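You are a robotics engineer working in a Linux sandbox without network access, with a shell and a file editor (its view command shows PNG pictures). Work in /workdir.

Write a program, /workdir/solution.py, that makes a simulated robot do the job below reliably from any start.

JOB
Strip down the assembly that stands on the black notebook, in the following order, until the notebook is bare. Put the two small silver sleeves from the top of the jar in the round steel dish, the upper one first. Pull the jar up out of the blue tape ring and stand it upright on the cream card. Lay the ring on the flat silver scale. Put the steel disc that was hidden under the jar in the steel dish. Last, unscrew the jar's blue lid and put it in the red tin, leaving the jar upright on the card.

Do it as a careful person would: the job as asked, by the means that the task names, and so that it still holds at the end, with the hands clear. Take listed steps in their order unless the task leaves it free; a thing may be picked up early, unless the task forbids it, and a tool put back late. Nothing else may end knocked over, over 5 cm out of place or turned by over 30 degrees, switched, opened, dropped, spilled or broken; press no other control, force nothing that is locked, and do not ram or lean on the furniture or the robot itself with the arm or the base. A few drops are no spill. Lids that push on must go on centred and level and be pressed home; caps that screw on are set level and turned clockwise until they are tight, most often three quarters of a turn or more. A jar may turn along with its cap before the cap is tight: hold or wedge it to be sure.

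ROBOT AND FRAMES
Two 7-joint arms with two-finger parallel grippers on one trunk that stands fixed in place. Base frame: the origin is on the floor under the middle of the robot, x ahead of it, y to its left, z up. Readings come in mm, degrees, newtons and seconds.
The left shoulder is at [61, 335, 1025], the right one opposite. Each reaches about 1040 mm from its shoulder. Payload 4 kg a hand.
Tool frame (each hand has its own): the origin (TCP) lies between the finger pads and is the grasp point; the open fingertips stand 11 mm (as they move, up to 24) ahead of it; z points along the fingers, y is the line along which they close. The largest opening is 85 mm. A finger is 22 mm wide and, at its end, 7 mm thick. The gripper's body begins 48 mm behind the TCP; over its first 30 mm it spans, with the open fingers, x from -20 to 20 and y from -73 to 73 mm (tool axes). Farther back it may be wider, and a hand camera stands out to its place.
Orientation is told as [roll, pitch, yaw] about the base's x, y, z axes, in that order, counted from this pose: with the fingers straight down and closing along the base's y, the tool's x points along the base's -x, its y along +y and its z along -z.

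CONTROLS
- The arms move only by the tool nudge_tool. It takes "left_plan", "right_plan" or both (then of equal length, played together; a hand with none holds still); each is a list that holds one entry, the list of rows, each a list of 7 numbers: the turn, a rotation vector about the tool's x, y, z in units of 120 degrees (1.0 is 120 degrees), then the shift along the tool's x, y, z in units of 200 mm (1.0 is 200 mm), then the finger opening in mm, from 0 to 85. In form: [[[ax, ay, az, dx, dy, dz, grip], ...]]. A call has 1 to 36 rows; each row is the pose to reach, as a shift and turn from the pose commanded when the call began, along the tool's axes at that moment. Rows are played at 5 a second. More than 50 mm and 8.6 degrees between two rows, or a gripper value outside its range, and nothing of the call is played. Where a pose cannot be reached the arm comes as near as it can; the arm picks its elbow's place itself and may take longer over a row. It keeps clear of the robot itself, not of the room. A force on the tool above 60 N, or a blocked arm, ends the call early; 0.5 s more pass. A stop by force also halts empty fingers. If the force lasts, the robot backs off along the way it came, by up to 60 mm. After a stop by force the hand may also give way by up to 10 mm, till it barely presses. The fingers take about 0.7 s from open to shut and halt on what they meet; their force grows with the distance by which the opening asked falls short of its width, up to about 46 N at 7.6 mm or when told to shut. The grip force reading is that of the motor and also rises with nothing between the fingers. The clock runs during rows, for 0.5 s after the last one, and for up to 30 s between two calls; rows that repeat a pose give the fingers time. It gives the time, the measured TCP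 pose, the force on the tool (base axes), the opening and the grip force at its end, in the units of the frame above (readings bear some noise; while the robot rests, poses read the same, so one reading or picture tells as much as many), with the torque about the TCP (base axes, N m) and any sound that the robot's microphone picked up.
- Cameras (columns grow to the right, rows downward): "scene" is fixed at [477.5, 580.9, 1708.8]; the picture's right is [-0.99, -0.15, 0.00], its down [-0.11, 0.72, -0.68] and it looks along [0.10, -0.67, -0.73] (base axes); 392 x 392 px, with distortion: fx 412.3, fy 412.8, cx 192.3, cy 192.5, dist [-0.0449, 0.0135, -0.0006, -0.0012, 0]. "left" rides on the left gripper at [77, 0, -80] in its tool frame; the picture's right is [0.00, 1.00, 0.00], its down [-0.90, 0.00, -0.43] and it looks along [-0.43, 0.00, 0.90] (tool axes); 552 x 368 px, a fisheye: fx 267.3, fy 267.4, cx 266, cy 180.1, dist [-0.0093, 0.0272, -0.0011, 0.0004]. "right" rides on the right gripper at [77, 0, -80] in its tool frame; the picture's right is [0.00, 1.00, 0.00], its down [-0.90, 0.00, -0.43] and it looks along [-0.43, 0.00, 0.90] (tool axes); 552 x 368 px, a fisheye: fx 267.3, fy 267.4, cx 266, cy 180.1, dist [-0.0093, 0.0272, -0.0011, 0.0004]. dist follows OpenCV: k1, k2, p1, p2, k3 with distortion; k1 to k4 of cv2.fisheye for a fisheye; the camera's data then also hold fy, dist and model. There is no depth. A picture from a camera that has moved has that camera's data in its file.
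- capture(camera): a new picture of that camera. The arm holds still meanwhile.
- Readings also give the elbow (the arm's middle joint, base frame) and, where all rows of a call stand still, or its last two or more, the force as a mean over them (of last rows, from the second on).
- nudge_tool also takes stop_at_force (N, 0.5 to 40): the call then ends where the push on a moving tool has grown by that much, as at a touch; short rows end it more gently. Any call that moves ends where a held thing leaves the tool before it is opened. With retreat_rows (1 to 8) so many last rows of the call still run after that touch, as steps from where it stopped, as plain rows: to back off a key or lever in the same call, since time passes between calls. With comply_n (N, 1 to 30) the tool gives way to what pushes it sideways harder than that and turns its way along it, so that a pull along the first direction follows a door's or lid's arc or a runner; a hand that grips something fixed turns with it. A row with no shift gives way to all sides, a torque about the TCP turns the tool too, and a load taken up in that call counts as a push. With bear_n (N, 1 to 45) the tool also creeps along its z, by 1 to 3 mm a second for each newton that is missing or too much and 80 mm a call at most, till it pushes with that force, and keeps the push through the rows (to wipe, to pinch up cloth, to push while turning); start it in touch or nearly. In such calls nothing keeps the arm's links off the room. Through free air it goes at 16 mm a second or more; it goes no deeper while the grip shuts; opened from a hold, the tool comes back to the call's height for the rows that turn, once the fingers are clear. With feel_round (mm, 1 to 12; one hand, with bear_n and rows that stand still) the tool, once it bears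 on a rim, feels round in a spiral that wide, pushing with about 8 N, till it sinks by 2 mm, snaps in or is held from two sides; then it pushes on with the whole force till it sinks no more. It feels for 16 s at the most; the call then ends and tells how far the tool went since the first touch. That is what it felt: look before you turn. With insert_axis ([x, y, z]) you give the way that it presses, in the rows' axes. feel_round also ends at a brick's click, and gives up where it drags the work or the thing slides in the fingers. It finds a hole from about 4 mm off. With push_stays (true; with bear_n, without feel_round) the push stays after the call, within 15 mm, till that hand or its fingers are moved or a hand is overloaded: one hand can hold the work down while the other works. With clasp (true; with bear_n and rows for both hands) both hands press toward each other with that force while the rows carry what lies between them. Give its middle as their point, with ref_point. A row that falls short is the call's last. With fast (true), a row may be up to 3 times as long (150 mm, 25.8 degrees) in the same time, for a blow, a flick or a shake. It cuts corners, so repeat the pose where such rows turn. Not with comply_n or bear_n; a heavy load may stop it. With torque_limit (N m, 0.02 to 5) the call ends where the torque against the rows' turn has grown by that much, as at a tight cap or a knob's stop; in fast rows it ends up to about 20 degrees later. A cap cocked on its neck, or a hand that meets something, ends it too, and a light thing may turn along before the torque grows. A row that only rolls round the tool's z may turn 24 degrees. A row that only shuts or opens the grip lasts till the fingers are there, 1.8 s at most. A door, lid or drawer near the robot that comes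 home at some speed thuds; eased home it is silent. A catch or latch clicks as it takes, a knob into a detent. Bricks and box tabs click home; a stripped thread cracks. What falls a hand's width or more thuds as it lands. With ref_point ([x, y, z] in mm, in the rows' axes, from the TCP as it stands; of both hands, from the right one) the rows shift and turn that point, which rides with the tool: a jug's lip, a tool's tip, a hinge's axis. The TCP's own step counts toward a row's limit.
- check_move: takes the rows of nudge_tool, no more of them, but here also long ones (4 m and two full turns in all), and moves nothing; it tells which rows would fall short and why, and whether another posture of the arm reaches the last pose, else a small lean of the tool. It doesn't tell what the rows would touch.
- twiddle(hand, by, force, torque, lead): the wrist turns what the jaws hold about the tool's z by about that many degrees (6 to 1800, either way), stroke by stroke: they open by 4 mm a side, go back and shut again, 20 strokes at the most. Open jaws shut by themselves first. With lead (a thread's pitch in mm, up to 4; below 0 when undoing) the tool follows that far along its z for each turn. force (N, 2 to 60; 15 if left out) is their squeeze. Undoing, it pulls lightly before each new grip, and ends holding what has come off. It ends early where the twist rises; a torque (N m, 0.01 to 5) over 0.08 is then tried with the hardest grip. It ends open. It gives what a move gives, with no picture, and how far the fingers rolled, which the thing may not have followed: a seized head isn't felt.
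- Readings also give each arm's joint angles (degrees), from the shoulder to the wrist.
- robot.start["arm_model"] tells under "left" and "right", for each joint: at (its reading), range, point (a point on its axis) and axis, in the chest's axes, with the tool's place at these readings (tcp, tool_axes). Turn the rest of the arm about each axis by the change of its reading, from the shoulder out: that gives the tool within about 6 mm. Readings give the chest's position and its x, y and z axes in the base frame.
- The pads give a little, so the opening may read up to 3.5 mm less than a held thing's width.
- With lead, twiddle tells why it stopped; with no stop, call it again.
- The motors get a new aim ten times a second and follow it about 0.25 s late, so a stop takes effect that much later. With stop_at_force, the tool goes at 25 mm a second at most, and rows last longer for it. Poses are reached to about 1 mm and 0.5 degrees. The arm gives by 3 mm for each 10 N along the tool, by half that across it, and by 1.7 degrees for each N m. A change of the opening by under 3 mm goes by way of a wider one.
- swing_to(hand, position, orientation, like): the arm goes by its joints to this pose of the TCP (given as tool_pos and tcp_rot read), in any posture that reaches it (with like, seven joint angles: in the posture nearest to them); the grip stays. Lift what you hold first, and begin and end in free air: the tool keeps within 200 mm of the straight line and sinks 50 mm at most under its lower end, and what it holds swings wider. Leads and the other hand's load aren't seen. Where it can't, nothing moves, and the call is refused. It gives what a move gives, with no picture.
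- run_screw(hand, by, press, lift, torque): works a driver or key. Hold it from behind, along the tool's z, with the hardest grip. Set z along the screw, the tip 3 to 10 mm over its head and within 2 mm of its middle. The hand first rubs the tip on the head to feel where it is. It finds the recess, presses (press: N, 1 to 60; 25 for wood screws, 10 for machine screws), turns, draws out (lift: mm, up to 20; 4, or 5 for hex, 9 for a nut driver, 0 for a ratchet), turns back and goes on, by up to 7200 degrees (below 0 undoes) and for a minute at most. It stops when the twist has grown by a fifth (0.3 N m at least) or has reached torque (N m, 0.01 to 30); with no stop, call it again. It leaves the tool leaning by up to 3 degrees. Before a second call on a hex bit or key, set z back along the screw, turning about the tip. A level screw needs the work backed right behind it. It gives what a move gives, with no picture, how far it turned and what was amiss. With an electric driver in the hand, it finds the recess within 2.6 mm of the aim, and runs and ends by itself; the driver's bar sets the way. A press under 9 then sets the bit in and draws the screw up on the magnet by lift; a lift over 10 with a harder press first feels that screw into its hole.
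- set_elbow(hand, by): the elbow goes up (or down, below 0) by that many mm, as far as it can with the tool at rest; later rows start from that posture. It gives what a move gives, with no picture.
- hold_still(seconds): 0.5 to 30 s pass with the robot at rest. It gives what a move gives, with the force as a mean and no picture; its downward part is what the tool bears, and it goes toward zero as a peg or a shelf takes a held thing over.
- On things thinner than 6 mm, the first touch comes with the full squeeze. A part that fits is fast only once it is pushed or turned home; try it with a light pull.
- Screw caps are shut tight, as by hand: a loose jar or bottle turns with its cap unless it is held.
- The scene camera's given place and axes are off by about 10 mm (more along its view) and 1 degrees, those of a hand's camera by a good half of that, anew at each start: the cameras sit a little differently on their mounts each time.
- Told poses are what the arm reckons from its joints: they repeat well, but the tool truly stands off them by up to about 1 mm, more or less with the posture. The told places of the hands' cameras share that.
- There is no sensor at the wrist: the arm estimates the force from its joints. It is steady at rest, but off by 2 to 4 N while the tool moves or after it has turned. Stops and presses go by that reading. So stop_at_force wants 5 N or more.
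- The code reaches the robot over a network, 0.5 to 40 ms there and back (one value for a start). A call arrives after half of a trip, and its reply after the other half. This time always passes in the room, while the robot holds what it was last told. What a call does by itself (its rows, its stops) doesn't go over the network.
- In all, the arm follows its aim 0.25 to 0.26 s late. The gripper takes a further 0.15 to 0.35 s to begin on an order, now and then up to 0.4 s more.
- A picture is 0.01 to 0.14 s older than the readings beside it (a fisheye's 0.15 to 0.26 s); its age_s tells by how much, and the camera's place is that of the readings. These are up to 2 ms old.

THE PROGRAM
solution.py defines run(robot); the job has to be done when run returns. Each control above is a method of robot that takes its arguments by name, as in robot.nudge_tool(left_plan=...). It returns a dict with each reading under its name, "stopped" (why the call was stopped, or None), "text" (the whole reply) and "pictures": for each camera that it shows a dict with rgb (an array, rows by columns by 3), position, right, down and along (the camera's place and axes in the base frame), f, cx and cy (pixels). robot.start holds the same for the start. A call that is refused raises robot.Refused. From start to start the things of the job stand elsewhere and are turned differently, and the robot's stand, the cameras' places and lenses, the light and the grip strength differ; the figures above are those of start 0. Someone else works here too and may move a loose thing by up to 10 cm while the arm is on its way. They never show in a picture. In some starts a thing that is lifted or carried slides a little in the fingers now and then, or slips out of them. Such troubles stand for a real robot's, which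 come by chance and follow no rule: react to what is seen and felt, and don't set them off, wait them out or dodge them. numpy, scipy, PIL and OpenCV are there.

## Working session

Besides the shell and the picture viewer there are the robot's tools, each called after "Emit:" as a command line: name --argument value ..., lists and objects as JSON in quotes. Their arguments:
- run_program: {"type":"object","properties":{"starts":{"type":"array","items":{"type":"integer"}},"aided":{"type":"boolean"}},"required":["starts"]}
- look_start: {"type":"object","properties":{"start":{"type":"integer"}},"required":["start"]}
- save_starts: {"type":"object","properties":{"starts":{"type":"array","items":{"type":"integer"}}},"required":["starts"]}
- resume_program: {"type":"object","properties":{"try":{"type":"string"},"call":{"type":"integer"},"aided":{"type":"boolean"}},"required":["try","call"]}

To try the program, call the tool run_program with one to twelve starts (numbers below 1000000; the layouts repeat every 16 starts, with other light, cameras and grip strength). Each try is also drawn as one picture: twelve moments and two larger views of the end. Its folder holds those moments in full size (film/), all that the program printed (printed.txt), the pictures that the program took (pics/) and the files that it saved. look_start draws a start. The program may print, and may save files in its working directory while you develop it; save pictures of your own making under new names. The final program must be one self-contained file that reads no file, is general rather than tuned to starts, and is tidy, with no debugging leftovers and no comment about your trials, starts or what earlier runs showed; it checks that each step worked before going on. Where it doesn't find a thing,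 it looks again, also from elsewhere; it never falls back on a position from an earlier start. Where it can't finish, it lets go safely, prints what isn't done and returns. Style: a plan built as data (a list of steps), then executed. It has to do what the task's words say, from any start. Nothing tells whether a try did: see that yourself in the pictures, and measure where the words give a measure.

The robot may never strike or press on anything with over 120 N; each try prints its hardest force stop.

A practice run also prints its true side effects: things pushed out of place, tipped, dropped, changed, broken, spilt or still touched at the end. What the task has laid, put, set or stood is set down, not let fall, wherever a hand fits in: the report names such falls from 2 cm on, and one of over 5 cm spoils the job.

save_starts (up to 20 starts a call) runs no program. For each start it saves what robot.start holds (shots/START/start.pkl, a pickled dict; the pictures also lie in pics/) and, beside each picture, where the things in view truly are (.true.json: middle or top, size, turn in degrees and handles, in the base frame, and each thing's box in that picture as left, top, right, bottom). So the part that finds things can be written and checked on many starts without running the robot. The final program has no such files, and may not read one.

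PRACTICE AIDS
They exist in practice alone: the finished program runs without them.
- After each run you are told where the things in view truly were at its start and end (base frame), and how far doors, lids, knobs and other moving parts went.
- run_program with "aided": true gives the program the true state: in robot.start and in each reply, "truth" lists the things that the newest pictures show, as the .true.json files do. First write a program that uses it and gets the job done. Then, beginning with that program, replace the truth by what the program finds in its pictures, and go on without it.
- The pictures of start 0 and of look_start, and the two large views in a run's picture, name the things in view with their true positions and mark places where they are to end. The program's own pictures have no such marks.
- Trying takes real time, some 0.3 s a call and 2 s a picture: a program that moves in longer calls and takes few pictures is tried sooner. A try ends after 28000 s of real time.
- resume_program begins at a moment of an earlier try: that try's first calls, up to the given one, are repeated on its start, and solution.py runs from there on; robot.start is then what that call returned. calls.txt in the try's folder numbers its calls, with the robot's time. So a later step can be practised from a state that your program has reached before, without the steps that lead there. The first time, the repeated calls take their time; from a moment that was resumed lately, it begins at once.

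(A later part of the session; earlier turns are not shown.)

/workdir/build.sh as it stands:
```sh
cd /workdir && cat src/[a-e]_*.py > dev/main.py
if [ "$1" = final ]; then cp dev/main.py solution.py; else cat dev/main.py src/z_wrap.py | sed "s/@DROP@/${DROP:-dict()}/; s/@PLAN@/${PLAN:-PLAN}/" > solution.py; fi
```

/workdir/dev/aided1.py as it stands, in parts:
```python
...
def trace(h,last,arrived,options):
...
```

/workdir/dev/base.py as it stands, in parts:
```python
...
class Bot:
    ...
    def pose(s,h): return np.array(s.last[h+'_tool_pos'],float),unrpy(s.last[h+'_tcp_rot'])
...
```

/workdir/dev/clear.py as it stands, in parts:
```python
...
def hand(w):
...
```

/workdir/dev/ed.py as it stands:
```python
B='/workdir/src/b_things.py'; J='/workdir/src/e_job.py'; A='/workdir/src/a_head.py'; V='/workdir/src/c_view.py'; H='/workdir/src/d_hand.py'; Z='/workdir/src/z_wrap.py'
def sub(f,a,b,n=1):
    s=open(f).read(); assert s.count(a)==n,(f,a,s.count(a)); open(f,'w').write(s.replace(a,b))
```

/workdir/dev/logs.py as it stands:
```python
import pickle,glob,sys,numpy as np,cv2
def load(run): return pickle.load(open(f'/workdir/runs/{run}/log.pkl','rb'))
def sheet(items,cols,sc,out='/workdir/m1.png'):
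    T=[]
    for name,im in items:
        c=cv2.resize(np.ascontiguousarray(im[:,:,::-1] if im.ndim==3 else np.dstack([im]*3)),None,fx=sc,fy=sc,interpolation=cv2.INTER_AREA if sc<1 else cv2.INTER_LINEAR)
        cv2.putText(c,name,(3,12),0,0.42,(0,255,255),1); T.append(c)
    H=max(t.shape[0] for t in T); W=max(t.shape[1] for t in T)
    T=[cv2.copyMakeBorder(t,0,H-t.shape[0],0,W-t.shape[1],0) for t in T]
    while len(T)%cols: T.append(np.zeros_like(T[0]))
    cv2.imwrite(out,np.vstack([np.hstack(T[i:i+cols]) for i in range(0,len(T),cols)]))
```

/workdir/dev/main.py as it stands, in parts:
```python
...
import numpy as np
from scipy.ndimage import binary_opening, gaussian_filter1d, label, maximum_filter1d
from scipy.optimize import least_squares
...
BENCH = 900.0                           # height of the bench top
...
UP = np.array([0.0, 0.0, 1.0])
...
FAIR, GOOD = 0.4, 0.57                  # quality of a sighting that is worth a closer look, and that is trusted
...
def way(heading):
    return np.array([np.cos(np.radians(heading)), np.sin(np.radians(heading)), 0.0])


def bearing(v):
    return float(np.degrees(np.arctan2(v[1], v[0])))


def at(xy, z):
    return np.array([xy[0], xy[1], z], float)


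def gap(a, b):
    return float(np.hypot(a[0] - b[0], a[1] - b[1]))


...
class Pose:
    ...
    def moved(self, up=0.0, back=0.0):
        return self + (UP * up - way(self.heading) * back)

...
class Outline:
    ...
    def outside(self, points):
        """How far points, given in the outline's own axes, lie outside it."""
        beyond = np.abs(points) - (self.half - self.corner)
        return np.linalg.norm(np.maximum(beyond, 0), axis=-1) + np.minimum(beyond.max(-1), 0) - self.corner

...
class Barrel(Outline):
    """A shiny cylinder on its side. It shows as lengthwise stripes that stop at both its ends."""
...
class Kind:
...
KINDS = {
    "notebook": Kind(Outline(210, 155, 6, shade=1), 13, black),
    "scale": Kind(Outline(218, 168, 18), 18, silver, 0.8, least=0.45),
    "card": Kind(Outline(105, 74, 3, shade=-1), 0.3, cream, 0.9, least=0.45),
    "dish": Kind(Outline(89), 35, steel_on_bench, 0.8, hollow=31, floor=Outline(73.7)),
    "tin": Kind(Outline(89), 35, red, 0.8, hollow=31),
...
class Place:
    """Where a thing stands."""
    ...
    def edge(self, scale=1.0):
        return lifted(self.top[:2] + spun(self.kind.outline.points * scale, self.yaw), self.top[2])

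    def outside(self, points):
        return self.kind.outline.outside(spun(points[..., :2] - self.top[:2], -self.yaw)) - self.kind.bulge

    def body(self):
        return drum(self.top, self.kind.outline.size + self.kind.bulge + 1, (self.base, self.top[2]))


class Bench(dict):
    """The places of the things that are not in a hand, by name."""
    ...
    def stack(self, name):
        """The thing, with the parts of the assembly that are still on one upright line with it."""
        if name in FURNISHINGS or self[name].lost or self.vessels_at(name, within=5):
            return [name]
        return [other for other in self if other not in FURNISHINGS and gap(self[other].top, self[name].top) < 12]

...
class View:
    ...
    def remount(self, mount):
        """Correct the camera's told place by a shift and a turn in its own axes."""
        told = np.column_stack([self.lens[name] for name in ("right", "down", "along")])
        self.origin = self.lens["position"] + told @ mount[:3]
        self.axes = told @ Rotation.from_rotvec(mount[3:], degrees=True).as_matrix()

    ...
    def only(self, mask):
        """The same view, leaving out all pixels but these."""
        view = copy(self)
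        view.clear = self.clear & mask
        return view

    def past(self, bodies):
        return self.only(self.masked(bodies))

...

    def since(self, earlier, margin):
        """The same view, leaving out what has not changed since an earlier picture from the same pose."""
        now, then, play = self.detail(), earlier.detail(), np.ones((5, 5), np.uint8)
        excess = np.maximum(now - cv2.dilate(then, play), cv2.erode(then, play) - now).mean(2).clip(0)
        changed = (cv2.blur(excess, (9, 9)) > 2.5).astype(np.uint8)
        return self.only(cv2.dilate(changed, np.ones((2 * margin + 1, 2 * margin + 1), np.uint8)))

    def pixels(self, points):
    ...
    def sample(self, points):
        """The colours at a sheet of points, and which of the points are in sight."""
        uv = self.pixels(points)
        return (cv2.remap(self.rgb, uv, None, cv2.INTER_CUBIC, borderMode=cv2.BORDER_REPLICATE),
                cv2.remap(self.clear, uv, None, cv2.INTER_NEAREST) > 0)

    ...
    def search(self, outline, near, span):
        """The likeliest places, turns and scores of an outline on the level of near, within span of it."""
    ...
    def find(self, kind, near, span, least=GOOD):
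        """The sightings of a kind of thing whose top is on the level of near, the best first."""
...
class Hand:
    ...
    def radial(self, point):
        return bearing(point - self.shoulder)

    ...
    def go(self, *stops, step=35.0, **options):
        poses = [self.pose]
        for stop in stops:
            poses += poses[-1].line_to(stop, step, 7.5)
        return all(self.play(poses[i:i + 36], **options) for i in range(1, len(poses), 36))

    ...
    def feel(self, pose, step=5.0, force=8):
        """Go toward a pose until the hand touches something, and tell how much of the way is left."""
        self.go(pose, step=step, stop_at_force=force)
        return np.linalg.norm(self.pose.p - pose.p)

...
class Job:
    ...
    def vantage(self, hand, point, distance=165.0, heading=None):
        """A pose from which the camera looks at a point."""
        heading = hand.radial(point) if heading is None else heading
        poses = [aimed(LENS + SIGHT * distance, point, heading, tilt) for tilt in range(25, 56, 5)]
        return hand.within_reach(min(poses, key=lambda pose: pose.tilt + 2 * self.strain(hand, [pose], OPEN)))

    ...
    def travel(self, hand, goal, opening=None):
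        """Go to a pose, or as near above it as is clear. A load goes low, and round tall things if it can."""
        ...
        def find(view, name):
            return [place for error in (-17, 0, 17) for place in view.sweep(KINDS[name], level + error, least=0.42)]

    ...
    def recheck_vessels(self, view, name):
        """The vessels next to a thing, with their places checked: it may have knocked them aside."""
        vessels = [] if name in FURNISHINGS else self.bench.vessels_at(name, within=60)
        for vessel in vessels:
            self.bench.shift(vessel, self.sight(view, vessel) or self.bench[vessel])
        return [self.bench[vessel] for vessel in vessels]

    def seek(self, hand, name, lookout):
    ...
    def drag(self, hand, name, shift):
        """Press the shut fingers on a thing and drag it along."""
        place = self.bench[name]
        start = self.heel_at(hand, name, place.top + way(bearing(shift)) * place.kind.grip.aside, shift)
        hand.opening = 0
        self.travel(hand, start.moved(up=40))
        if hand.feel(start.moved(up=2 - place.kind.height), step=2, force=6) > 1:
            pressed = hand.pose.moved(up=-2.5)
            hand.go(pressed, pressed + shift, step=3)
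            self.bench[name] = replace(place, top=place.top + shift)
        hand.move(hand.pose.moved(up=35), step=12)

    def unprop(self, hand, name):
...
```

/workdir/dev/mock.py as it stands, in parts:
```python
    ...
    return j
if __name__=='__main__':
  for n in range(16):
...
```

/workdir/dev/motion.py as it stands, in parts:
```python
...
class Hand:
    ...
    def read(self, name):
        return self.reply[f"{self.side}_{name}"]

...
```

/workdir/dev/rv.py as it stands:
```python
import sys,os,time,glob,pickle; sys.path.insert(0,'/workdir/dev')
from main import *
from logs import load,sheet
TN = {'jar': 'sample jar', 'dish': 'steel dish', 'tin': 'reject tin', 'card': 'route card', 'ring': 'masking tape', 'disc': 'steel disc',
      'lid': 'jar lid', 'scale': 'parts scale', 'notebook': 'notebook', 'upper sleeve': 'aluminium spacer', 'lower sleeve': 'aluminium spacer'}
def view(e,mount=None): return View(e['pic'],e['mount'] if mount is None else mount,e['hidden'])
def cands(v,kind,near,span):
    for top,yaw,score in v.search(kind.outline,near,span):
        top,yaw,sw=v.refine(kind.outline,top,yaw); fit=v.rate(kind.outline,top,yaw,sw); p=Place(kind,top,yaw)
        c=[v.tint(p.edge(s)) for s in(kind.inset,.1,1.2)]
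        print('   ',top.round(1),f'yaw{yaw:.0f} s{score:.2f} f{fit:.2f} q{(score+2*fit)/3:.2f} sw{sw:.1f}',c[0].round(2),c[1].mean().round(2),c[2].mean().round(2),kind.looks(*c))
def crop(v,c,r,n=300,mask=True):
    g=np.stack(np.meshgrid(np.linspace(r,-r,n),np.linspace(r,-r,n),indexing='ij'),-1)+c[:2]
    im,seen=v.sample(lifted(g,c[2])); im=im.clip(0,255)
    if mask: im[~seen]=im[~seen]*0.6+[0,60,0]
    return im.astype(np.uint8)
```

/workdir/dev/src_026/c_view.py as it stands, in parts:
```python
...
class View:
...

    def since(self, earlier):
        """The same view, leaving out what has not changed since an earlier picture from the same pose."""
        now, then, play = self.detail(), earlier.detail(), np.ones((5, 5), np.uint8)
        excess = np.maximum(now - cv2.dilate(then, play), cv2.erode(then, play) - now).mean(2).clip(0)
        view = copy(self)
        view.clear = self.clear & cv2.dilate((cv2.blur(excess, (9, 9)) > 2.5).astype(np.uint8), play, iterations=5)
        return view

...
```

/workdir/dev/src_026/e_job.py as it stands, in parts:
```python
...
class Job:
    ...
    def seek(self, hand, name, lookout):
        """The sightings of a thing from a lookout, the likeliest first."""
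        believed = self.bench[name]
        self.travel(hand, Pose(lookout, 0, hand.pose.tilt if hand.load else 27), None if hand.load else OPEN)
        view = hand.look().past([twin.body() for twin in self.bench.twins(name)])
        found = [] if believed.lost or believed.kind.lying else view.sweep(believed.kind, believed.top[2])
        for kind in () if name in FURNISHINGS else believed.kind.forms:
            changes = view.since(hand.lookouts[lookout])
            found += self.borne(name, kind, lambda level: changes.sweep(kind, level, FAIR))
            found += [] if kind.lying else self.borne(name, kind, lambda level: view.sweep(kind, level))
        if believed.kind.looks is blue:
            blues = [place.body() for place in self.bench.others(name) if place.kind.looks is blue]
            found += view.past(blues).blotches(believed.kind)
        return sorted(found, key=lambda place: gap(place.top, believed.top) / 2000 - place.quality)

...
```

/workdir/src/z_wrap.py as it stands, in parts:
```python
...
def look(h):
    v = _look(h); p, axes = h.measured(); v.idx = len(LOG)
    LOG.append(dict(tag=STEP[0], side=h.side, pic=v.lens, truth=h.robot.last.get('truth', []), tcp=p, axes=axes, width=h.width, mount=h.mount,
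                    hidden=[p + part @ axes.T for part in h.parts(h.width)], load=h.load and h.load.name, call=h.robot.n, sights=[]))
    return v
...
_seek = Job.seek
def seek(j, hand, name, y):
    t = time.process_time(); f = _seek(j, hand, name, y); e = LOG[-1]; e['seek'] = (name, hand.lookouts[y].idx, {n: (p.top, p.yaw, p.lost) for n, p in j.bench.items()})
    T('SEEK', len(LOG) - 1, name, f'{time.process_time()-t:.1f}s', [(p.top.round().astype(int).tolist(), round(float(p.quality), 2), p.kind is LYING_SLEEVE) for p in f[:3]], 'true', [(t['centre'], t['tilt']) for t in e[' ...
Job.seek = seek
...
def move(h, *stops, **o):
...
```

View /workdir/m1.png

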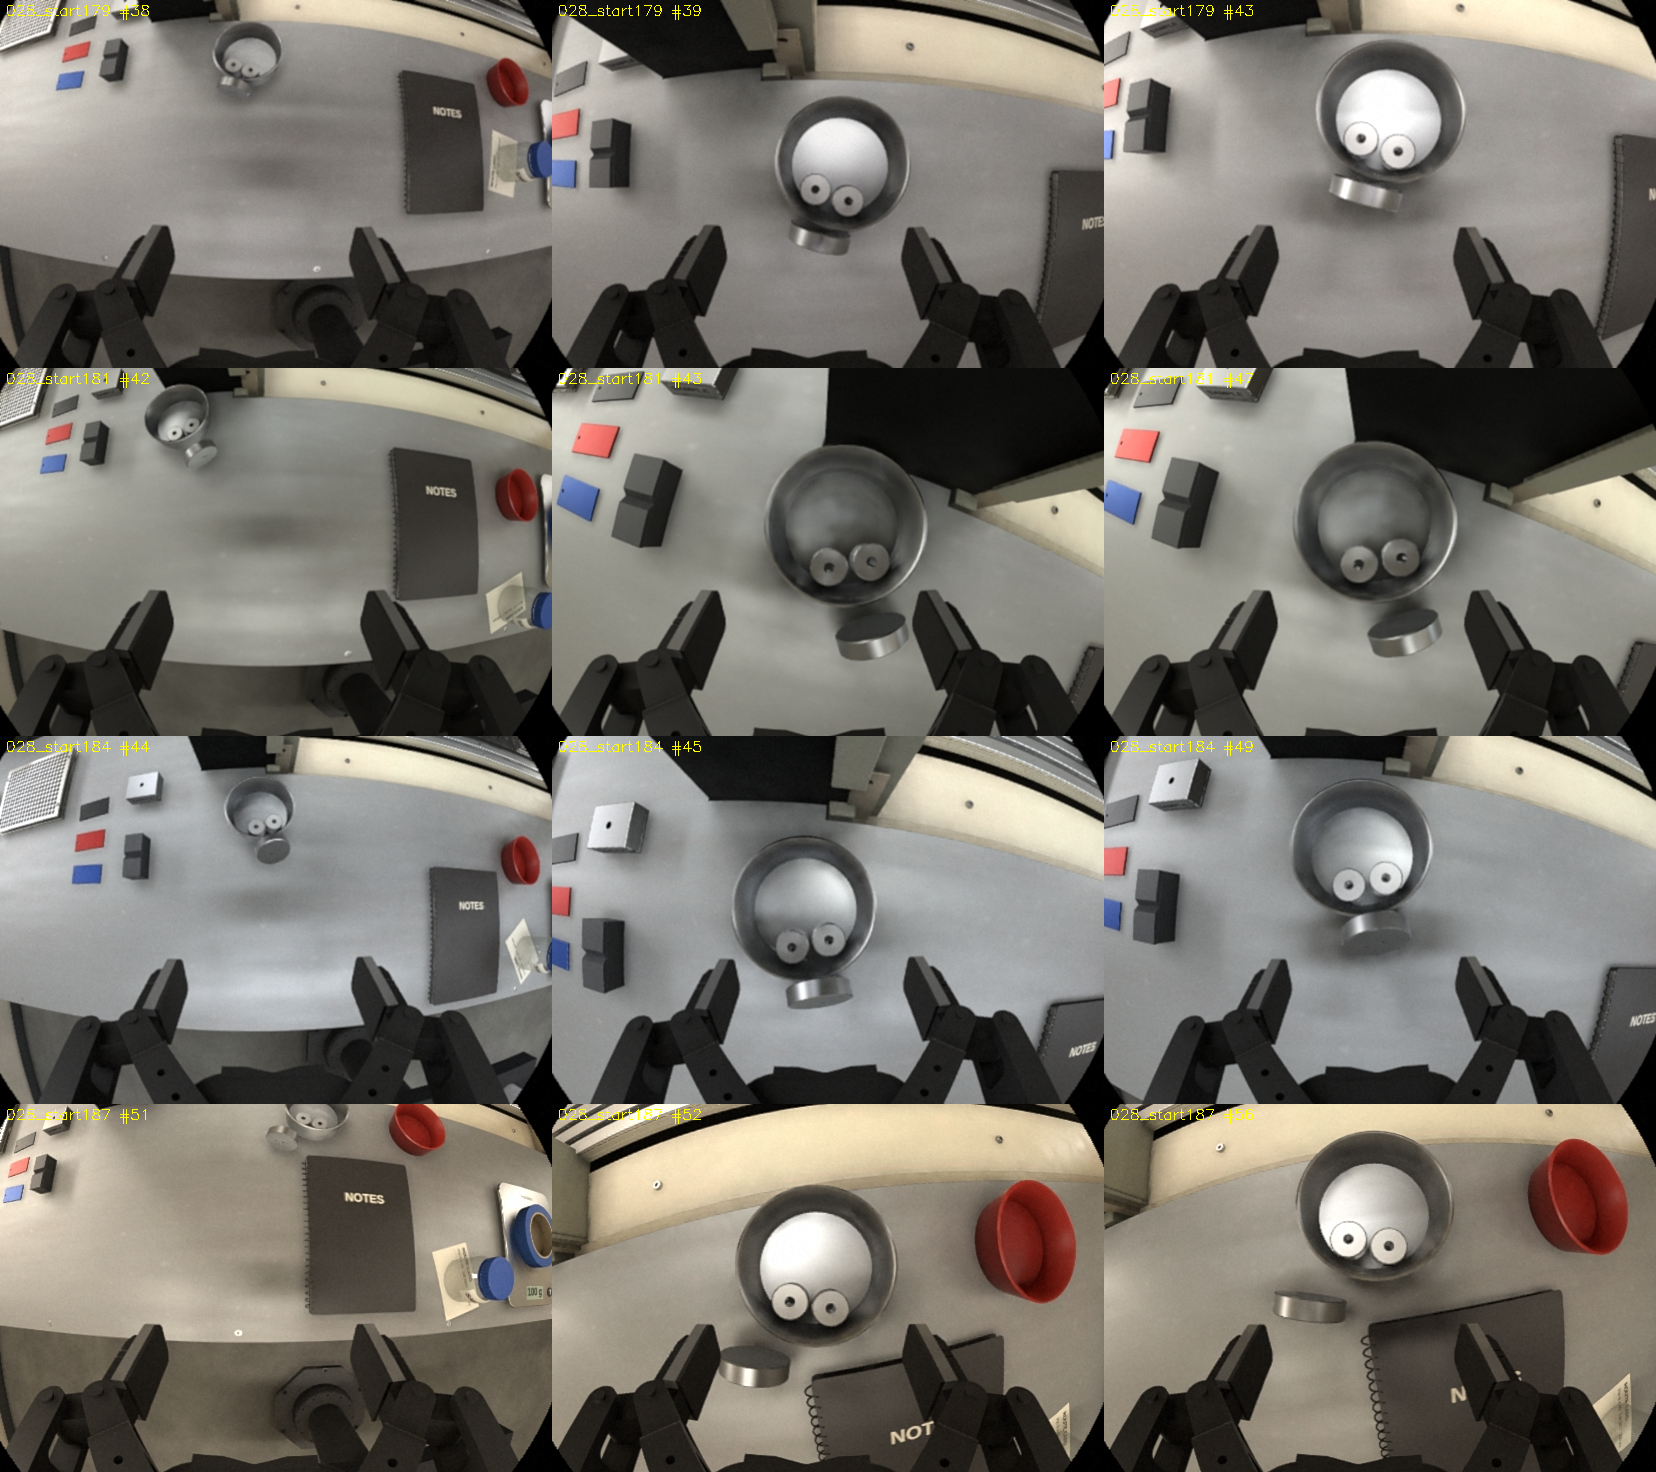

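```bash
cd /workdir && cat > /tmp/t11.py <<'EOF'
import sys; sys.path.insert(0,'/workdir/dev')
from rv import *
import glob
def mkb(ns,dup):
    b=Barrel(12,44); run=np.linspace(-0.85,0.85,12)
    ends=[[(x,y) for y in run] for x in (1,-1)*dup]
    stripes=[[(x,y) for x in run] for y in np.linspace(-1,1,ns)]
    b.lines=np.array(ends+stripes)*b.half; return Kind(b,44,steel,0.5)
KS=[mkb(6,2),mkb(2,2),mkb(2,4)]
if __name__=='__main__':
  for d in ['026_start153','027_start160','028_start176','028_start178','028_start179','028_start181','028_start184','028_start187']:
    L=pickle.load(open(f'/workdir/runs/{d}/log.pkl','rb')); n=0; b=None
    for i,e in enumerate(L):
        if 'seek' in e: b=e['seek'][2]
        T=[t for t in e['truth'] if t['name']=='steel disc']; D=[t for t in e['truth'] if t['name']=='steel dish']
        if not T or not D or not 50<T[0]['tilt']<130 or n>9: continue
        n+=1; c=np.array(T[0]['centre'],float); v=view(e).past([Place(KINDS['dish'],at(D[0]['centre'],935)).body()]); out=[]
        t=time.process_time()
        for K in KS:
            f=v.find(K,at(c+[10,10,0],944),35,0.2)
            good=[p for p in f if gap(p.top,c)<12]; bad=[p for p in f if gap(p.top,c)>=12]
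            out.append(f"{good[0].quality:.2f} {(good[0].top-c)[:2].round()} y{good[0].yaw:.0f}" if good else '--'); out[-1]+=f" /{bad[0].quality:.2f}" if bad else ' /-'
        print(d[-3:],i,'S' if 'seek' in e else ' ',f"t{T[0]['tilt']} r{bearing(c-D[0]['centre'])%180:.0f}",' | '.join(out),f'{time.process_time()-t:.1f}')
EOF
python3 /tmp/t11.py
```

```text
153 52 S t62 r90 0.38 [5. 7.] y70 /0.33 | -- /0.52 | -- /0.57 0.2
153 53   t62 r90 0.31 [ 0. 10.] y0 /0.30 | 0.43 [-2.  9.] y90 /0.43 | 0.46 [-2.  9.] y90 /- 0.6
153 54   t62 r90 0.33 [1. 4.] y0 /0.37 | 0.47 [-1.  8.] y90 /0.54 | 0.47 [-1.  8.] y90 /0.52 0.3
153 55   t62 r90 0.46 [-1. 10.] y80 /0.40 | -- /0.44 | -- /0.48 0.5
153 56   t62 r90 0.29 [-6.  9.] y100 /0.26 | 0.45 [4. 9.] y90 /0.38 | 0.44 [3. 9.] y90 /0.46 0.3
153 57   t62 r90 0.33 [-3.  8.] y80 /0.29 | 0.46 [-1.  8.] y90 /0.47 | 0.50 [-3.  8.] y80 /0.46 0.6
153 58   t62 r90 0.39 [ 2. 12.] y0 /0.43 | 0.48 [-0.  8.] y80 /0.59 | 0.46 [-0.  8.] y80 /0.57 0.3
153 59   t62 r90 0.48 [-1.  9.] y80 /0.43 | -- /0.52 | -- /0.54 0.4
153 60   t62 r90 0.25 [4. 5.] y70 /0.22 | 0.36 [4. 7.] y80 /0.41 | -- /0.48 0.3
153 61 S t62 r90 0.38 [7. 6.] y90 /0.36 | -- /0.54 | -- /0.50 0.2
160 42 S t67 r38 0.44 [6. 6.] y40 /0.34 | 0.51 [6. 5.] y40 /0.43 | 0.49 [6. 6.] y40 /0.42 0.1
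160 43   t61 r37 0.22 [-1.  2.] y70 /- | -- /0.29 | -- /0.29 0.7
160 44   t61 r37 0.21 [ 6. 10.] y100 /- | 0.37 [7. 6.] y90 /0.32 | 0.30 [7. 6.] y90 /0.34 0.3
160 45   t61 r37 0.35 [ 6. 10.] y40 /0.33 | 0.44 [7. 7.] y40 /0.38 | 0.41 [7. 8.] y40 /0.39 0.4
160 46   t61 r37 0.30 [ 3. -0.] y50 /- | 0.51 [ 5. 10.] y110 /- | 0.40 [-1.  8.] y120 /0.48 0.5
160 47 S t61 r37 -- /0.41 | 0.53 [ 1. -2.] y50 /0.50 | 0.55 [ 1. -2.] y50 /0.48 0.2
160 48 S t61 r37 -- /0.45 | 0.43 [ 2. -1.] y60 /0.61 | 0.39 [ 2. -1.] y60 /0.58 0.3
160 49   t55 r38 -- /0.26 | -- /0.43 | -- /0.38 0.8
160 50   t55 r38 -- /0.24 | 0.35 [6. 6.] y0 /0.40 | -- /0.38 0.3
160 51   t55 r38 0.22 [2. 5.] y120 /0.31 | 0.34 [-1.  3.] y50 /0.41 | 0.30 [-2.  4.] y40 /0.44 0.5
176 40 S t62 r17 0.43 [10.  3.] y20 /0.44 | 0.61 [9. 3.] y30 /0.46 | 0.59 [-3. -3.] y10 /- 0.2
178 36 S t90 r16 0.35 [-0. -3.] y20 /0.33 | 0.41 [-1.  1.] y10 /0.52 | 0.48 [-1.  1.] y10 /0.63 0.2
178 39 S t120 r21 0.34 [10.  2.] y20 /0.38 | 0.54 [9. 2.] y20 /0.44 | 0.52 [10.  2.] y20 /0.56 0.2
178 43 S t90 r18 0.36 [-3.  9.] y10 /0.35 | 0.55 [-1.  1.] y10 /0.43 | 0.60 [-1.  1.] y10 /- 0.3
179 38 S t90 r162 0.38 [6. 6.] y70 /- | 0.39 [-2.  1.] y160 /0.33 | 0.40 [-2.  1.] y160 /0.39 0.3
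179 39   t90 r162 0.51 [-2. -5.] y170 /0.31 | 0.58 [0. 4.] y160 /0.47 | 0.64 [0. 4.] y160 /0.53 0.4
179 40   t90 r162 0.48 [-1.  4.] y160 /0.37 | 0.54 [-1.  2.] y160 /0.41 | 0.57 [-1.  2.] y160 /- 0.3
179 41   t90 r162 0.42 [-0. -2.] y170 /0.34 | 0.55 [1. 1.] y170 /0.46 | 0.65 [1. 1.] y170 /0.56 0.3
179 42   t90 r162 0.41 [-3. -3.] y170 /0.31 | 0.54 [1. 4.] y160 /0.45 | 0.62 [1. 4.] y160 /0.53 0.3
179 43   t90 r162 0.45 [1. 4.] y160 /0.35 | 0.55 [-1. -0.] y160 /0.57 | 0.60 [-2. -1.] y160 /0.60 0.5
179 44   t90 r162 0.46 [-0.  4.] y160 /0.35 | 0.50 [-0.  4.] y160 /0.50 | 0.58 [10. -5.] y160 /0.55 0.3
179 45   t90 r162 0.43 [-0.  1.] y160 /0.33 | 0.47 [1. 8.] y170 /0.42 | 0.48 [1. 8.] y170 /0.45 0.3
179 46   t90 r162 0.42 [-1. -2.] y160 /0.32 | 0.59 [10. -4.] y160 /0.43 | 0.63 [-1. -2.] y160 /0.49 0.4
179 47 S t90 r162 0.28 [-4. -7.] y160 /- | -- /0.33 | -- /0.37 0.2
181 42 S t90 r30 0.54 [-0. -0.] y40 /0.30 | 0.56 [-0. -2.] y30 /0.45 | 0.58 [-0. -2.] y30 /0.46 0.3
181 43   t90 r30 0.57 [ 1. -3.] y30 /0.38 | 0.80 [ 1. -3.] y30 /0.49 | 0.78 [ 1. -3.] y30 /0.52 0.6
181 44   t90 r30 0.52 [-1. -1.] y30 /0.37 | 0.62 [-1.  1.] y30 /0.49 | 0.63 [-1.  1.] y30 /0.47 0.3
181 45   t90 r30 -- /- | -- /0.31 | -- /0.34 0.4
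181 46   t90 r30 0.51 [-5.  6.] y30 /0.58 | 0.60 [-7.  9.] y30 /0.59 | 0.63 [-7.  9.] y30 /0.58 0.3
181 47   t90 r30 0.47 [ 0. -3.] y30 /0.32 | 0.61 [-2.  1.] y30 /0.47 | 0.66 [-2.  1.] y30 /0.47 0.6
181 48   t90 r30 0.51 [-1.  0.] y30 /0.38 | 0.61 [ 0. -2.] y30 /0.54 | 0.64 [-1.  0.] y30 /0.49 0.3
181 49   t90 r30 -- /- | -- /0.29 | -- /0.32 0.5
181 50   t90 r30 0.54 [-5.  6.] y30 /0.62 | 0.65 [-6.  8.] y30 /0.47 | 0.71 [-6.  8.] y30 /0.56 0.4
181 51 S t90 r30 0.39 [-2.  0.] y70 /- | 0.54 [-2. -4.] y30 /0.46 | 0.48 [0. 4.] y100 /0.52 0.4
184 44 S t62 r16 0.26 [-3.  5.] y10 /0.26 | 0.37 [11.  1.] y140 /0.40 | -- /0.42 0.2
184 45   t62 r16 0.42 [9. 5.] y10 /0.38 | -- /0.53 | 0.34 [-8. -1.] y10 /0.49 0.6
184 46   t62 r16 0.45 [12. -1.] y20 /0.37 | 0.50 [11.  2.] y20 /0.51 | 0.46 [11.  2.] y20 /0.46 0.3
184 47   t62 r16 -- /0.33 | -- /0.41 | -- /0.46 0.3
184 48   t62 r16 0.40 [ 8. -1.] y10 /0.27 | 0.51 [8. 1.] y10 /0.36 | 0.37 [8. 1.] y10 /0.36 0.3
184 49   t62 r16 0.32 [9. 7.] y20 /0.31 | 0.43 [8. 7.] y20 /0.33 | 0.45 [-3.  2.] y20 /0.40 0.4
184 50   t62 r16 0.35 [10.  6.] y20 /0.32 | -- /0.49 | 0.45 [-3.  3.] y10 /0.49 0.2
184 51   t62 r16 0.32 [ 0. -8.] y120 /0.48 | 0.56 [9. 4.] y10 /0.44 | 0.59 [-2.  2.] y30 /0.45 0.3
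184 52   t62 r16 0.33 [9. 0.] y10 /0.38 | 0.60 [10.  2.] y20 /0.50 | 0.58 [10.  1.] y20 /0.46 0.3
184 53 S t62 r16 0.27 [4. 9.] y90 /0.24 | 0.47 [4. 9.] y90 /0.40 | 0.37 [4. 6.] y80 /0.44 0.3
187 39 S t114 r145 0.28 [1. 6.] y10 /0.23 | 0.44 [7. 9.] y40 /0.36 | 0.44 [7. 9.] y40 /0.40 0.3
187 40   t114 r145 0.29 [-2. -9.] y50 /0.36 | 0.40 [11. -2.] y130 /0.42 | 0.38 [-6.  7.] y140 /0.39 0.5
187 41   t114 r145 -- /0.38 | -- /0.50 | 0.38 [-1.  1.] y140 /0.47 0.3
187 42   t114 r145 0.38 [10. -3.] y140 /0.34 | 0.51 [10. -3.] y140 /0.47 | 0.47 [10. -3.] y140 /0.50 0.3
187 43   t114 r145 0.34 [ 7. -6.] y150 /0.29 | 0.46 [ 9. -4.] y150 /0.48 | -- /0.59 0.4
187 44   t114 r145 0.26 [11.  2.] y60 /0.24 | 0.42 [0. 2.] y140 /0.34 | 0.39 [-1.  2.] y150 /0.37 0.5
187 45   t114 r145 0.28 [  4. -11.] y120 /0.33 | 0.45 [-2.  1.] y140 /0.47 | 0.43 [-2.  1.] y140 /0.48 0.3
187 46   t114 r145 0.33 [10. -2.] y150 /0.30 | 0.54 [10. -1.] y150 /0.41 | 0.51 [10. -1.] y150 /0.41 0.3
187 47   t114 r145 0.45 [10. -3.] y130 /0.38 | 0.54 [ 6. -6.] y140 /0.46 | 0.50 [ 6. -6.] y140 /0.53 0.4
187 48 S t114 r145 0.35 [10.  3.] y70 /0.31 | 0.61 [ 7. -3.] y150 /0.44 | 0.58 [ 7. -3.] y140 /0.40 0.3
```

```bash
cd /workdir && cat > /tmp/t12.py <<'EOF'
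import glob,re
n=0
for d in sorted(glob.glob('/workdir/runs/0*')):
    if int(d.split('/')[-1][:3])<14: continue
    try: L=open(d+'/trace.txt').read().split('\n')
    except Exception: continue
    n+=1
    for i,l in enumerate(L):
        m=re.search(r"TROUBLE.*the ([a-z ]+) slipped",l)
        if m and not any('DROP' in x for x in L[max(0,i-5):i]):
            seek=next((x for x in L[i:i+12] if 'SEEK' in x),'')
            prev=next(x for x in L[i::-1] if ' #' in x)
            print(d[-12:],m[1],re.sub(r' F\[.*?\]| q\[.*?\]','',prev)[8:95],'|',seek.split('true')[-1][:40])
print(n)
EOF
python3 /tmp/t12.py
```

```text
/014_start68 disc 163 l n12 [591.7 397.1 989.2] h7 t15 o0 -> [584.0, 332.9, 985.0] w0.0 SHORT stopped in  | 
/014_start70 upper sleeve 67 l n15 [579.8 340.2 994.9] h1 t17 o0 -> [593.7, 282.6, 1015.8] w0.0 SHORT stopped in  |  117.2 SEEK upper sleeve
/016_start82 disc 187 l n3 [700.1 116.  954.2] h-19 t15 o0 -> [700.1, 116.1, 953.9] w0.0 SHORT stopped in |  [([711.0, 113.0, 919.0], 0)]
022_start122 ring 149 r n18 [ 556.9 -220.9 1007.6] h8 t20 o0 -> [655.7, -5.0, 981.1] w0.0 SHORT stopped i |  [([670.0, 43.0, 925.0], 0)]
022_start122 disc 183 l n14 [580.8 451.  989.2] h11 t15 o0 -> [580.9, 437.2, 989.2] w0.0 SHORT stopped in |  [([605.0, 312.0, 906.0], 0)]
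022_start127 ring 149 r n20 [ 555.1 -221.7 1007.6] h8 t20 o0 -> [686.0, 12.6, 979.1] w0.0 SHORT stopped i |  [([671.0, 58.0, 931.0], 8)]
022_start134 ring 149 r n17 [ 629.  -309.6 1007.6] h-2 t20 o0 -> [727.6, -42.2, 978.5] w0.0 SHORT stopped |  [([682.0, -13.0, 925.0], 0)]
022_start134 disc 189 l n13 [583.5 299.  989.2] h46 t15 o0 -> [663.1, 3.9, 955.7] w0.0 SHORT stopped in r |  [([671.0, -3.0, 919.0], 0)]
023_start130 lower sleeve 102 l n16 [657.4 513.  995.1] h48 t15 o0 -> [658.4, 403.8, 995.8] w0.0 SHORT stopped in |  [([661.0, 517.0, 914.0], 0), ([701.0, 2
023_start130 disc 209 l n17 [680.7 491.4 989.2] h91 t15 o0 -> [663.8, 266.4, 967.5] w0.0 SHORT stopped in |  [([666.0, 172.0, 919.0], 0)]
023_start130 disc 222 l n17 [680.7 491.4 989.2] h91 t15 o0 -> [677.9, 460.7, 988.3] w0.0 SHORT stopped in |  [([677.0, 378.0, 906.0], 0)]
025_start144 disc 182 l n11 [612.7 221.2 989.5] h-10 t20 o0 -> [717.9, -24.0, 956.6] w0.0 SHORT stopped i |  [([730.0, -31.0, 919.0], 0)]
025_start151 disc 171 l n10 [647.9 384.6 989.2] h6 t15 o0 -> [647.3, 356.9, 988.7] w0.0 SHORT stopped in  |  [([652.0, 246.0, 913.0], 19)]
026_start157 ring 174 r n14 [ 610.5 -265.2 1007.6] h2 t20 o0 -> [616.2, -91.5, 987.7] w0.0 SHORT stopped  |  [([647.0, -25.0, 926.0], 12)]
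027_start160 ring 149 r n14 [ 627.9 -316.9 1007.6] h-3 t20 o0 -> [631.9, -201.8, 995.5] w0.0 SHORT stoppe |  [([656.0, -130.0, 939.0], 15)]
028_start184 ring 150 r n18 [ 554.4 -220.4 1007.6] h8 t20 o0 -> [653.0, 7.8, 979.1] w0.0 SHORT stopped in |  [([651.0, 64.0, 932.0], 7)]
90
```

```bash
cd /workdir && cat > /tmp/t13.py <<'EOF'
import sys; sys.path.insert(0,'/workdir/dev')
from rv import *
import glob
from scipy.ndimage import gaussian_filter1d
def beside(v,vessel,others):
    spokes=np.stack([vessel.edge(s) for s in np.linspace(1.1,1.7,20)])-UP*10
    col,seen=v.past([vessel.body()]).sample(spokes)
    free=np.all([o.outside(spokes)>14 for o in others],axis=0)&(spokes[...,0]<vessel.top[0]+30)
    g=cv2.GaussianBlur(col.mean(2),(0,0),0.7)/v.white.mean()
    ok=cv2.erode((seen&free).astype(np.uint8),np.ones((3,3),np.uint8))
    e=np.hypot(*np.gradient(g))*ok
    f=gaussian_filter1d(e.mean(0),4,mode='wrap'); k=f.argmax()
    return spokes[7,k],f[k]*100
if __name__=='__main__':
  for d in ['026_start153','027_start160','028_start179','028_start181','028_start184','028_start187','027_start161','027_start169','027_start174','026_start151']:
    L=pickle.load(open(f'/workdir/runs/{d}/log.pkl','rb')); n=0; b=None; out=[]
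    for i,e in enumerate(L):
        if 'seek' in e: b=e['seek'][2]
        T=[t for t in e['truth'] if t['name']=='steel disc']; D=[t for t in e['truth'] if t['name']=='steel dish']
        if b is None or not T or not D or n>13 or gap(e['pic']['position'],D[0]['centre'])>130 and 'seek' not in e: continue
        n+=1; c=np.array(T[0]['centre'],float); dish=Place(KINDS['dish'],at(D[0]['centre'],935))
        others=[Place(KINDS[k],t,y) for k,(t,y,l) in b.items() if k in('notebook','tin','scale','card')]
        p,s=beside(view(e),dish,others)
        tang=((bearing(p-dish.top)-bearing(c-dish.top)+180)%360-180)
        out.append(f"{i}{'S' if 'seek' in e else ''}:t{T[0]['tilt']}o{dish.outside(c):.0f} {tang:.0f}° {s:.1f}")
    print(d,' | '.join(out))
EOF
python3 /tmp/t13.py
```

```text
026_start153 21S:t0o169 139° 3.1 | 22:t0o169 -104° 4.8 | 23:t0o169 -23° 4.0 | 24:t0o169 -20° 5.6 | 25:t0o169 -17° 2.8 | 27S:t0o169 -20° 6.3 | 28:t0o169 -56° 4.9 | 29:t0o169 -50° 4.3 | 30:t0o169 163° 2.5 | 32S:t0o169 139° 3.0 | 33:t0o169 -20° 0.5 | 34:t0o169 -62° 2.0 | 35:t0o169 -179° 2.9 | 36:t0o168 -45° 2.9
027_start160 32S:t0o172 -51° 0.6 | 40S:t0o97 -11° 3.1 | 42S:t67o11 -11° 6.1 | 43:t61o14 -19° 3.2 | 44:t61o14 -22° 2.8 | 45:t61o14 -7° 6.3 | 47S:t61o14 -10° 6.0 | 48S:t61o14 -22° 4.5 | 49:t55o16 22° 2.5 | 50:t55o16 22° 2.8 | 51:t55o16 -5° 5.4 | 52:t55o16 -11° 5.8 | 53:t55o16 -11° 8.6 | 55S:t67o12 -12° 6.4
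028_start179 35S:t0o298 4° 1.7 | 37:t0o26 -40° 2.1 | 38S:t90o8 -18° 2.7 | 39:t90o8 -6° 7.7 | 40:t90o8 -0° 8.7 | 41:t90o8 -18° 5.2 | 42:t90o8 18° 4.7 | 43:t90o8 -9° 8.7 | 44:t90o8 -9° 7.4 | 45:t90o8 -12° 6.1 | 46:t90o8 -6° 7.8 | 47S:t90o8 -27° 1.6 | 48:t90o8 -6° 8.1 | 49:t90o8 -3° 8.4
028_start181 36S:t180o55 -35° 2.0 | 37:t180o55 70° 2.2 | 38:t180o26 52° 2.6 | 39S:t0o48 -38° 2.0 | 40:t0o48 64° 2.3 | 41:t0o26 52° 2.6 | 42S:t90o23 -0° 3.6 | 43:t90o23 -12° 8.0 | 44:t90o23 -9° 8.1 | 45:t90o23 -102° 1.5 | 46:t90o23 -3° 8.1 | 47:t90o23 -9° 7.9 | 48:t90o23 -9° 8.6 | 49:t90o23 -99° 1.8
028_start184 32S:t0o324 74° 0.0 | 37:t1o26 41° 1.7 | 38S:t180o48 -118° 1.5 | 39:t180o48 2° 2.3 | 40:t180o25 40° 1.8 | 41S:t0o52 -118° 1.6 | 42:t0o52 20° 1.9 | 43:t1o25 40° 1.9 | 44S:t62o13 17° 3.2 | 45:t62o13 -10° 8.9 | 46:t62o13 -10° 8.8 | 47:t62o13 -28° 4.2 | 48:t62o13 32° 3.5 | 49:t62o13 -13° 5.9
028_start187 36S:t160o47 -9° 1.3 | 37:t160o47 -9° 2.5 | 38:t160o25 -45° 1.7 | 39S:t114o13 -22° 3.3 | 40:t114o13 -13° 3.2 | 41:t114o13 -16° 3.6 | 42:t114o13 -13° 4.1 | 43:t114o13 131° 3.1 | 44:t114o13 -22° 4.7 | 45:t114o13 -19° 3.8 | 46:t114o13 -22° 4.1 | 47:t114o13 -13° 3.9 | 48S:t114o13 -19° 4.6 | 49:t0o52 0° 1.8
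027_start161 35S:t0o168 40° 1.2 | 37S:t0o104 33° 1.2 | 39S:t0o59 49° 1.2 | 40:t0o59 -2° 3.8 | 41:t0o59 -11° 2.3 | 42:t0o59 10° 2.7 | 43:t0o59 -89° 2.3 | 44:t0o59 -17° 1.8 | 45:t0o59 4° 2.3 | 46:t0o59 -83° 2.3 | 48S:t0o59 46° 1.3 | 55:t0o59 1° 4.0 | 56:t0o59 7° 1.6 | 57S:t0o48 55° 1.3
027_start169 35S:t0o27 -13° 7.5 | 36:t0o27 11° 9.9 | 37S:t0o29 -13° 7.1 | 38:t0o29 11° 9.3 | 39S:t0o34 -12° 6.3 | 40:t0o34 12° 7.1 | 41S:t0o29 -14° 6.9 | 42:t0o29 10° 9.8 | 43:t8o30 -21° 2.4 | 44:t0o-33 -77° 2.2 | 48S:t0o-33 -98° 0.6
027_start174 36S:t0o137 165° 0.4 | 38S:t0o66 -101° 2.4 | 39:t0o66 -14° 4.6 | 40S:t0o34 5° 5.8 | 41:t0o34 -7° 7.4 | 42:t7o30 -52° 4.4 | 43S:t0o-8 10° 3.6 | 44:t0o58 -118° 1.4 | 45:t0o58 -19° 1.7 | 46:t7o51 7° 2.9 | 47:t8o31 -36° 1.6 | 48:t0o-32 79° 1.4 | 52S:t0o-32 -140° 0.6
026_start151 21S:t0o200 -139° 1.9 | 22:t0o200 17° 2.1 | 24:t0o200 17° 2.1 | 25:t0o200 8° 1.5 | 26:t0o200 -58° 2.0 | 27:t0o201 -55° 2.1 | 29:t0o201 -154° 1.8 | 30:t0o203 -114° 2.1 | 40S:t15o-25 -11° 1.7 | 41:t15o-25 1° 3.6 | 42:t15o-25 -17° 2.1 | 43:t15o-25 -29° 2.9 | 44:t15o-25 106° 3.3 | 45S:t15o-25 136° 1.3
```

```bash
cd /workdir && ls src runs | tail -12 && grep -n "def beside" -A8 src/c_view.py && grep -n "def seek" -A22 src/e_job.py && awk '$1>469 && $1<505' runs/028_start176/trace.txt | sed 's/ q\[.*\]//' | cut -c1-170
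```

```text
028_start179
028_start181
028_start184
028_start187

src:
a_head.py
b_things.py
c_view.py
d_hand.py
e_job.py
z_wrap.py
189:    def beside(self, kind, vessel):
190-        """Where a broad patch is left of the view just outside a vessel, on which a thing may be leaning."""
191-        spokes = np.stack([vessel.edge(scale) for scale in np.linspace(1.1, 1.6, 8)]) - UP * 13
192-        filled = gaussian_filter1d(self.past([vessel.body()]).sample(spokes)[1].mean(0), 5, mode="wrap")
193-        top = at(spokes[3, filled.argmax()], BENCH + kind.height)
194-        return [Place(kind, top, quality=GOOD)] if filled.max() > 0.8 else []
195-
196-
197-def fit_mount(views, tracks):
202:    def seek(self, hand, name, lookout):
203-        """The sightings of a thing from a lookout, the likeliest first."""
204-        self.travel(hand, Pose(lookout, 0, hand.pose.tilt if hand.load else 27), None if hand.load else OPEN)
205-        vessels = self.recheck_vessels(hand.look(), name)
206-        believed, view = self.bench[name], hand.view.past([twin.body() for twin in self.bench.twins(name)])
207-        if believed.lost:
208-            found = [replace(believed, quality=0.5)]
209-        else:
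210-            found = [] if believed.kind.lying else view.sweep(believed.kind, believed.top[2])
211-        for kind in () if name in FURNISHINGS else believed.kind.forms:
212-            changes = view.since(hand.lookouts[lookout], margin=10)
213-            found += self.borne(name, kind, lambda level: changes.sweep(kind, level, FAIR))
214-            found += [] if kind.lying else self.borne(name, kind, lambda level: view.sweep(kind, level))
215-        if believed.kind.looks is blue:
216-            blues = [place.body() for place in self.bench.others(name) if place.kind.looks is blue]
217-            found += view.past(blues).blues().blotches(believed.kind)
218-        elif believed.kind.flat:
219-            for vessel in vessels:
220-                found += view.since(hand.lookouts[lookout], margin=0).beside(believed.kind, vessel)
221-        return sorted(found, key=lambda place: gap(place.top, believed.top) / 2000 - place.quality)
222-
223-    def leads(self, hand, name):
224-        """The places where a thing may be: where it was, and then where it shows from one lookout or another."""
 469.7 SIGHT 48 tin [ 666.4 -197.3  935. ] q0.97 moved0.7 err[-1.6 -0.3  0. ] 
 469.7 SEEK 48 lid 2.4s [([583, -212, 915], 0.96, False), ([583, -212, 915], 0.96, False), ([581, -211, 915], 0.78, False)] true [([584.0, -213.0, 908.0], 179)]
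 474.4 #277 r n9 [ 549.3 -219.8 1019.2] h13 t25 o85 -> [549.7, -219.7, 1019.4] F[-0.8, 0.0, -1.0] w85.2 
 475.4 SIGHT 49 lid [ 582.4 -212.5  915. ] q0.92 moved0.7 err[-1.6  0.5 -1. ] 
 475.4 SIGHT 49 tin [ 666.5 -196.8  935. ] q0.97 moved0.5 err[-1.5  0.2  0. ] 
 479.8 #280 r n5 [ 586.7 -211.5  981. ] h13 t15 o0 -> [586.9, -211.6, 980.9] F[0.1, -0.6, 1.5] w0.0 
 485.7 #281 r n27 [ 586.7 -211.5  928. ] h13 t15 o0 -> [586.7, -211.8, 929.2] F[-1.1, 1.0, 0.5] w0.0 
 486.8 #282 r n3 [ 586.7 -211.5  963. ] h13 t15 o0 -> [586.1, -211.8, 962.7] F[-0.8, 0.7, -2.3] w0.0 
 486.8 TROUBLE Trouble('the fingers have no room round the lid')
 488.3 #283 r n5 [ 586.7 -211.5 1023. ] h13 t15 o0 -> [587.2, -211.2, 1023.2] F[-1.2, 0.0, -2.0] w0.0 
 489.9 #284 r n5 [ 548.9 -220.4 1019.3] h13 t25 o85 -> [548.8, -221.0, 1019.0] F[-1.4, 1.0, -1.7] w85.2 
 490.9 SIGHT 50 lid [ 582.1 -212.5  915. ] q0.93 moved0.3 err[-1.9  0.5 -1. ] 
 490.9 SIGHT 50 tin [ 666.3 -196.7  935. ] q0.96 moved0.2 err[-1.7  0.3  0. ] 
 494.5 #287 r n5 [ 586.4 -211.5  981. ] h13 t15 o0 -> [586.6, -211.4, 981.0] F[0.1, -0.2, -0.6] w0.0 
 500.4 #288 r n27 [ 586.4 -211.5  928. ] h13 t15 o0 -> [586.7, -211.2, 929.1] F[-0.1, 0.2, -0.3] w0.0 
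 501.5 #289 r n3 [ 586.4 -211.5  963. ] h13 t15 o0 -> [585.9, -211.4, 963.2] F[-1.3, 0.4, -2.2] w0.0 
 501.5 TROUBLE Trouble('the fingers have no room round the lid')
 503.0 #290 r n5 [ 586.4 -211.5 1023. ] h13 t15 o0 -> [586.1, -211.1, 1023.0] F[-1.1, 1.1, -0.6] w0.0 
 504.6 #291 r n5 [ 548.6 -220.4 1019.3] h13 t25 o85 -> [548.4, -220.2, 1019.1] F[-1.3, -0.7, 0.6] w85.2 
```

```bash
cd /workdir && cat > /tmp/e7.py <<'EOF'
import sys; sys.path.insert(0,'/workdir/dev')
from ed import *
s=open(V).read(); a=s.index('    def beside('); b=s.index('\n\ndef fit_mount')
open(V,'w').write(s[:a]+'''    def beside(self, kind, vessel, others):
        """Where sharp edges show on the bench next to a vessel, as of a thing that stands on edge against it."""
        spokes = np.stack([vessel.edge(scale) for scale in np.linspace(1.1, 1.7, 20)]) - UP * 10
        colours, seen = self.past([vessel.body()]).sample(spokes)
        bare = np.all([seen, spokes[..., 0] < vessel.top[0] + 30, *(other.outside(spokes) > 14 for other in others)], 0)
        slopes = np.hypot(*np.gradient(cv2.GaussianBlur(colours.mean(2), (0, 0), 0.7))) / self.white.mean()
        busy = gaussian_filter1d((slopes * binary_erosion(bare)).mean(0), 4, mode="wrap")
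        top = at(spokes[7, busy.argmax()], BENCH + kind.height)
        return [Place(kind, top, quality=GOOD + 0.08)] if busy.max() > 0.03 else []
'''+s[b:])
sub(A,"import binary_opening,","import binary_erosion, binary_opening,")
sub(V,"    def since(self, earlier, margin):","    def since(self, earlier):")
sub(V,'''        changed = (cv2.blur(excess, (9, 9)) > 2.5).astype(np.uint8)
        return self.only(cv2.dilate(changed, np.ones((2 * margin + 1, 2 * margin + 1), np.uint8)))
''','''        return self.only(cv2.dilate((cv2.blur(excess, (9, 9)) > 2.5).astype(np.uint8), play, iterations=5))
''')
sub(J,"view.since(hand.lookouts[lookout], margin=10)","view.since(hand.lookouts[lookout])")
sub(J,'''        elif believed.kind.flat:
            for vessel in vessels:
                found += view.since(hand.lookouts[lookout], margin=0).beside(believed.kind, vessel)
''','''        elif believed.kind.flat and all(place.quality < 0.7 for place in found):
            for vessel in vessels:
                self.travel(hand, self.vantage(hand, self.bench[vessel].top - way(hand.radial(believed.top)) * 25, 180))
                self.recheck_vessels(hand.look(), name)
                found += hand.view.beside(believed.kind, self.bench[vessel], self.bench.others(name, vessel))
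''')
sub(J,'''        """The vessels next to a thing, with their places checked: it may have knocked them aside."""''','''        """Note where the vessels next to a thing are, since it may have knocked them aside, and name them."""''')
sub(J,"        return [self.bench[vessel] for vessel in vessels]\n","        return vessels\n")
sub(J,'''        if hand.feel(start.moved(up=2 - place.kind.height), step=2, force=6) > 1:
            pressed = hand.pose.moved(up=-2.5)
            hand.go(pressed, pressed + shift, step=3)
            self.bench[name] = replace(place, top=place.top + shift)
        hand.move(hand.pose.moved(up=35), step=12)
''','''        hand.feel(start.moved(up=4.5 - place.kind.height), step=2, force=6)
        pressed = hand.pose.moved(up=-2.5)
        hand.go(pressed, pressed + shift, step=3)
        hand.move(hand.pose.moved(up=35), step=12)
        self.bench[name] = replace(place, top=place.top + shift)
''')
sub(Z,"t = time.process_time(); f = _seek(j, hand, name, y); e = LOG[-1];","t = time.process_time(); k = len(LOG); f = _seek(j, hand, name, y); e = LOG[k];")
sub(Z,"T('SEEK', len(LOG) - 1,","T('SEEK', k,")
EOF
python3 /tmp/e7.py && DROP="{'disc':2,'lid':1,'rim':1}" sh build.sh && cat > /tmp/t14.py <<'EOF'
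import sys; sys.path.insert(0,'/workdir/dev')
from rv import *
for d,i,j in (('028_start179',38,39),('028_start181',42,43),('028_start184',44,45),('028_start187',51,52),('028_start187',39,40),('028_start181',39,41)):
    L=pickle.load(open(f'/workdir/runs/{d}/log.pkl','rb')); b=L[i]['seek'][2]
    bench=Bench({n:Place(KINDS[n],t,y,lost=l) for n,(t,y,l) in b.items()})
    print(d,[p.top.round() for p in view(L[j]).beside(KINDS['disc'],bench['dish'],bench.others('disc','dish'))],[t['centre'] for t in L[j]['truth'] if t['name']=='steel disc'])
EOF
python3 /tmp/t14.py
```

```text
028_start179 [array([724., 330., 912.])] [[727.0, 320.0, 922.0]]
028_start181 [array([753., 519., 912.])] [[752.0, 503.0, 922.0]]
028_start184 [array([720., 419., 912.])] [[723.0, 411.0, 922.0]]
028_start187 [array([809., 249., 912.])] [[795.0, 252.0, 922.0]]
028_start187 [array([809., 246., 912.])] [[801.0, 237.0, 923.0]]
028_start181 [] [[745.0, 510.0, 960.0]]
```

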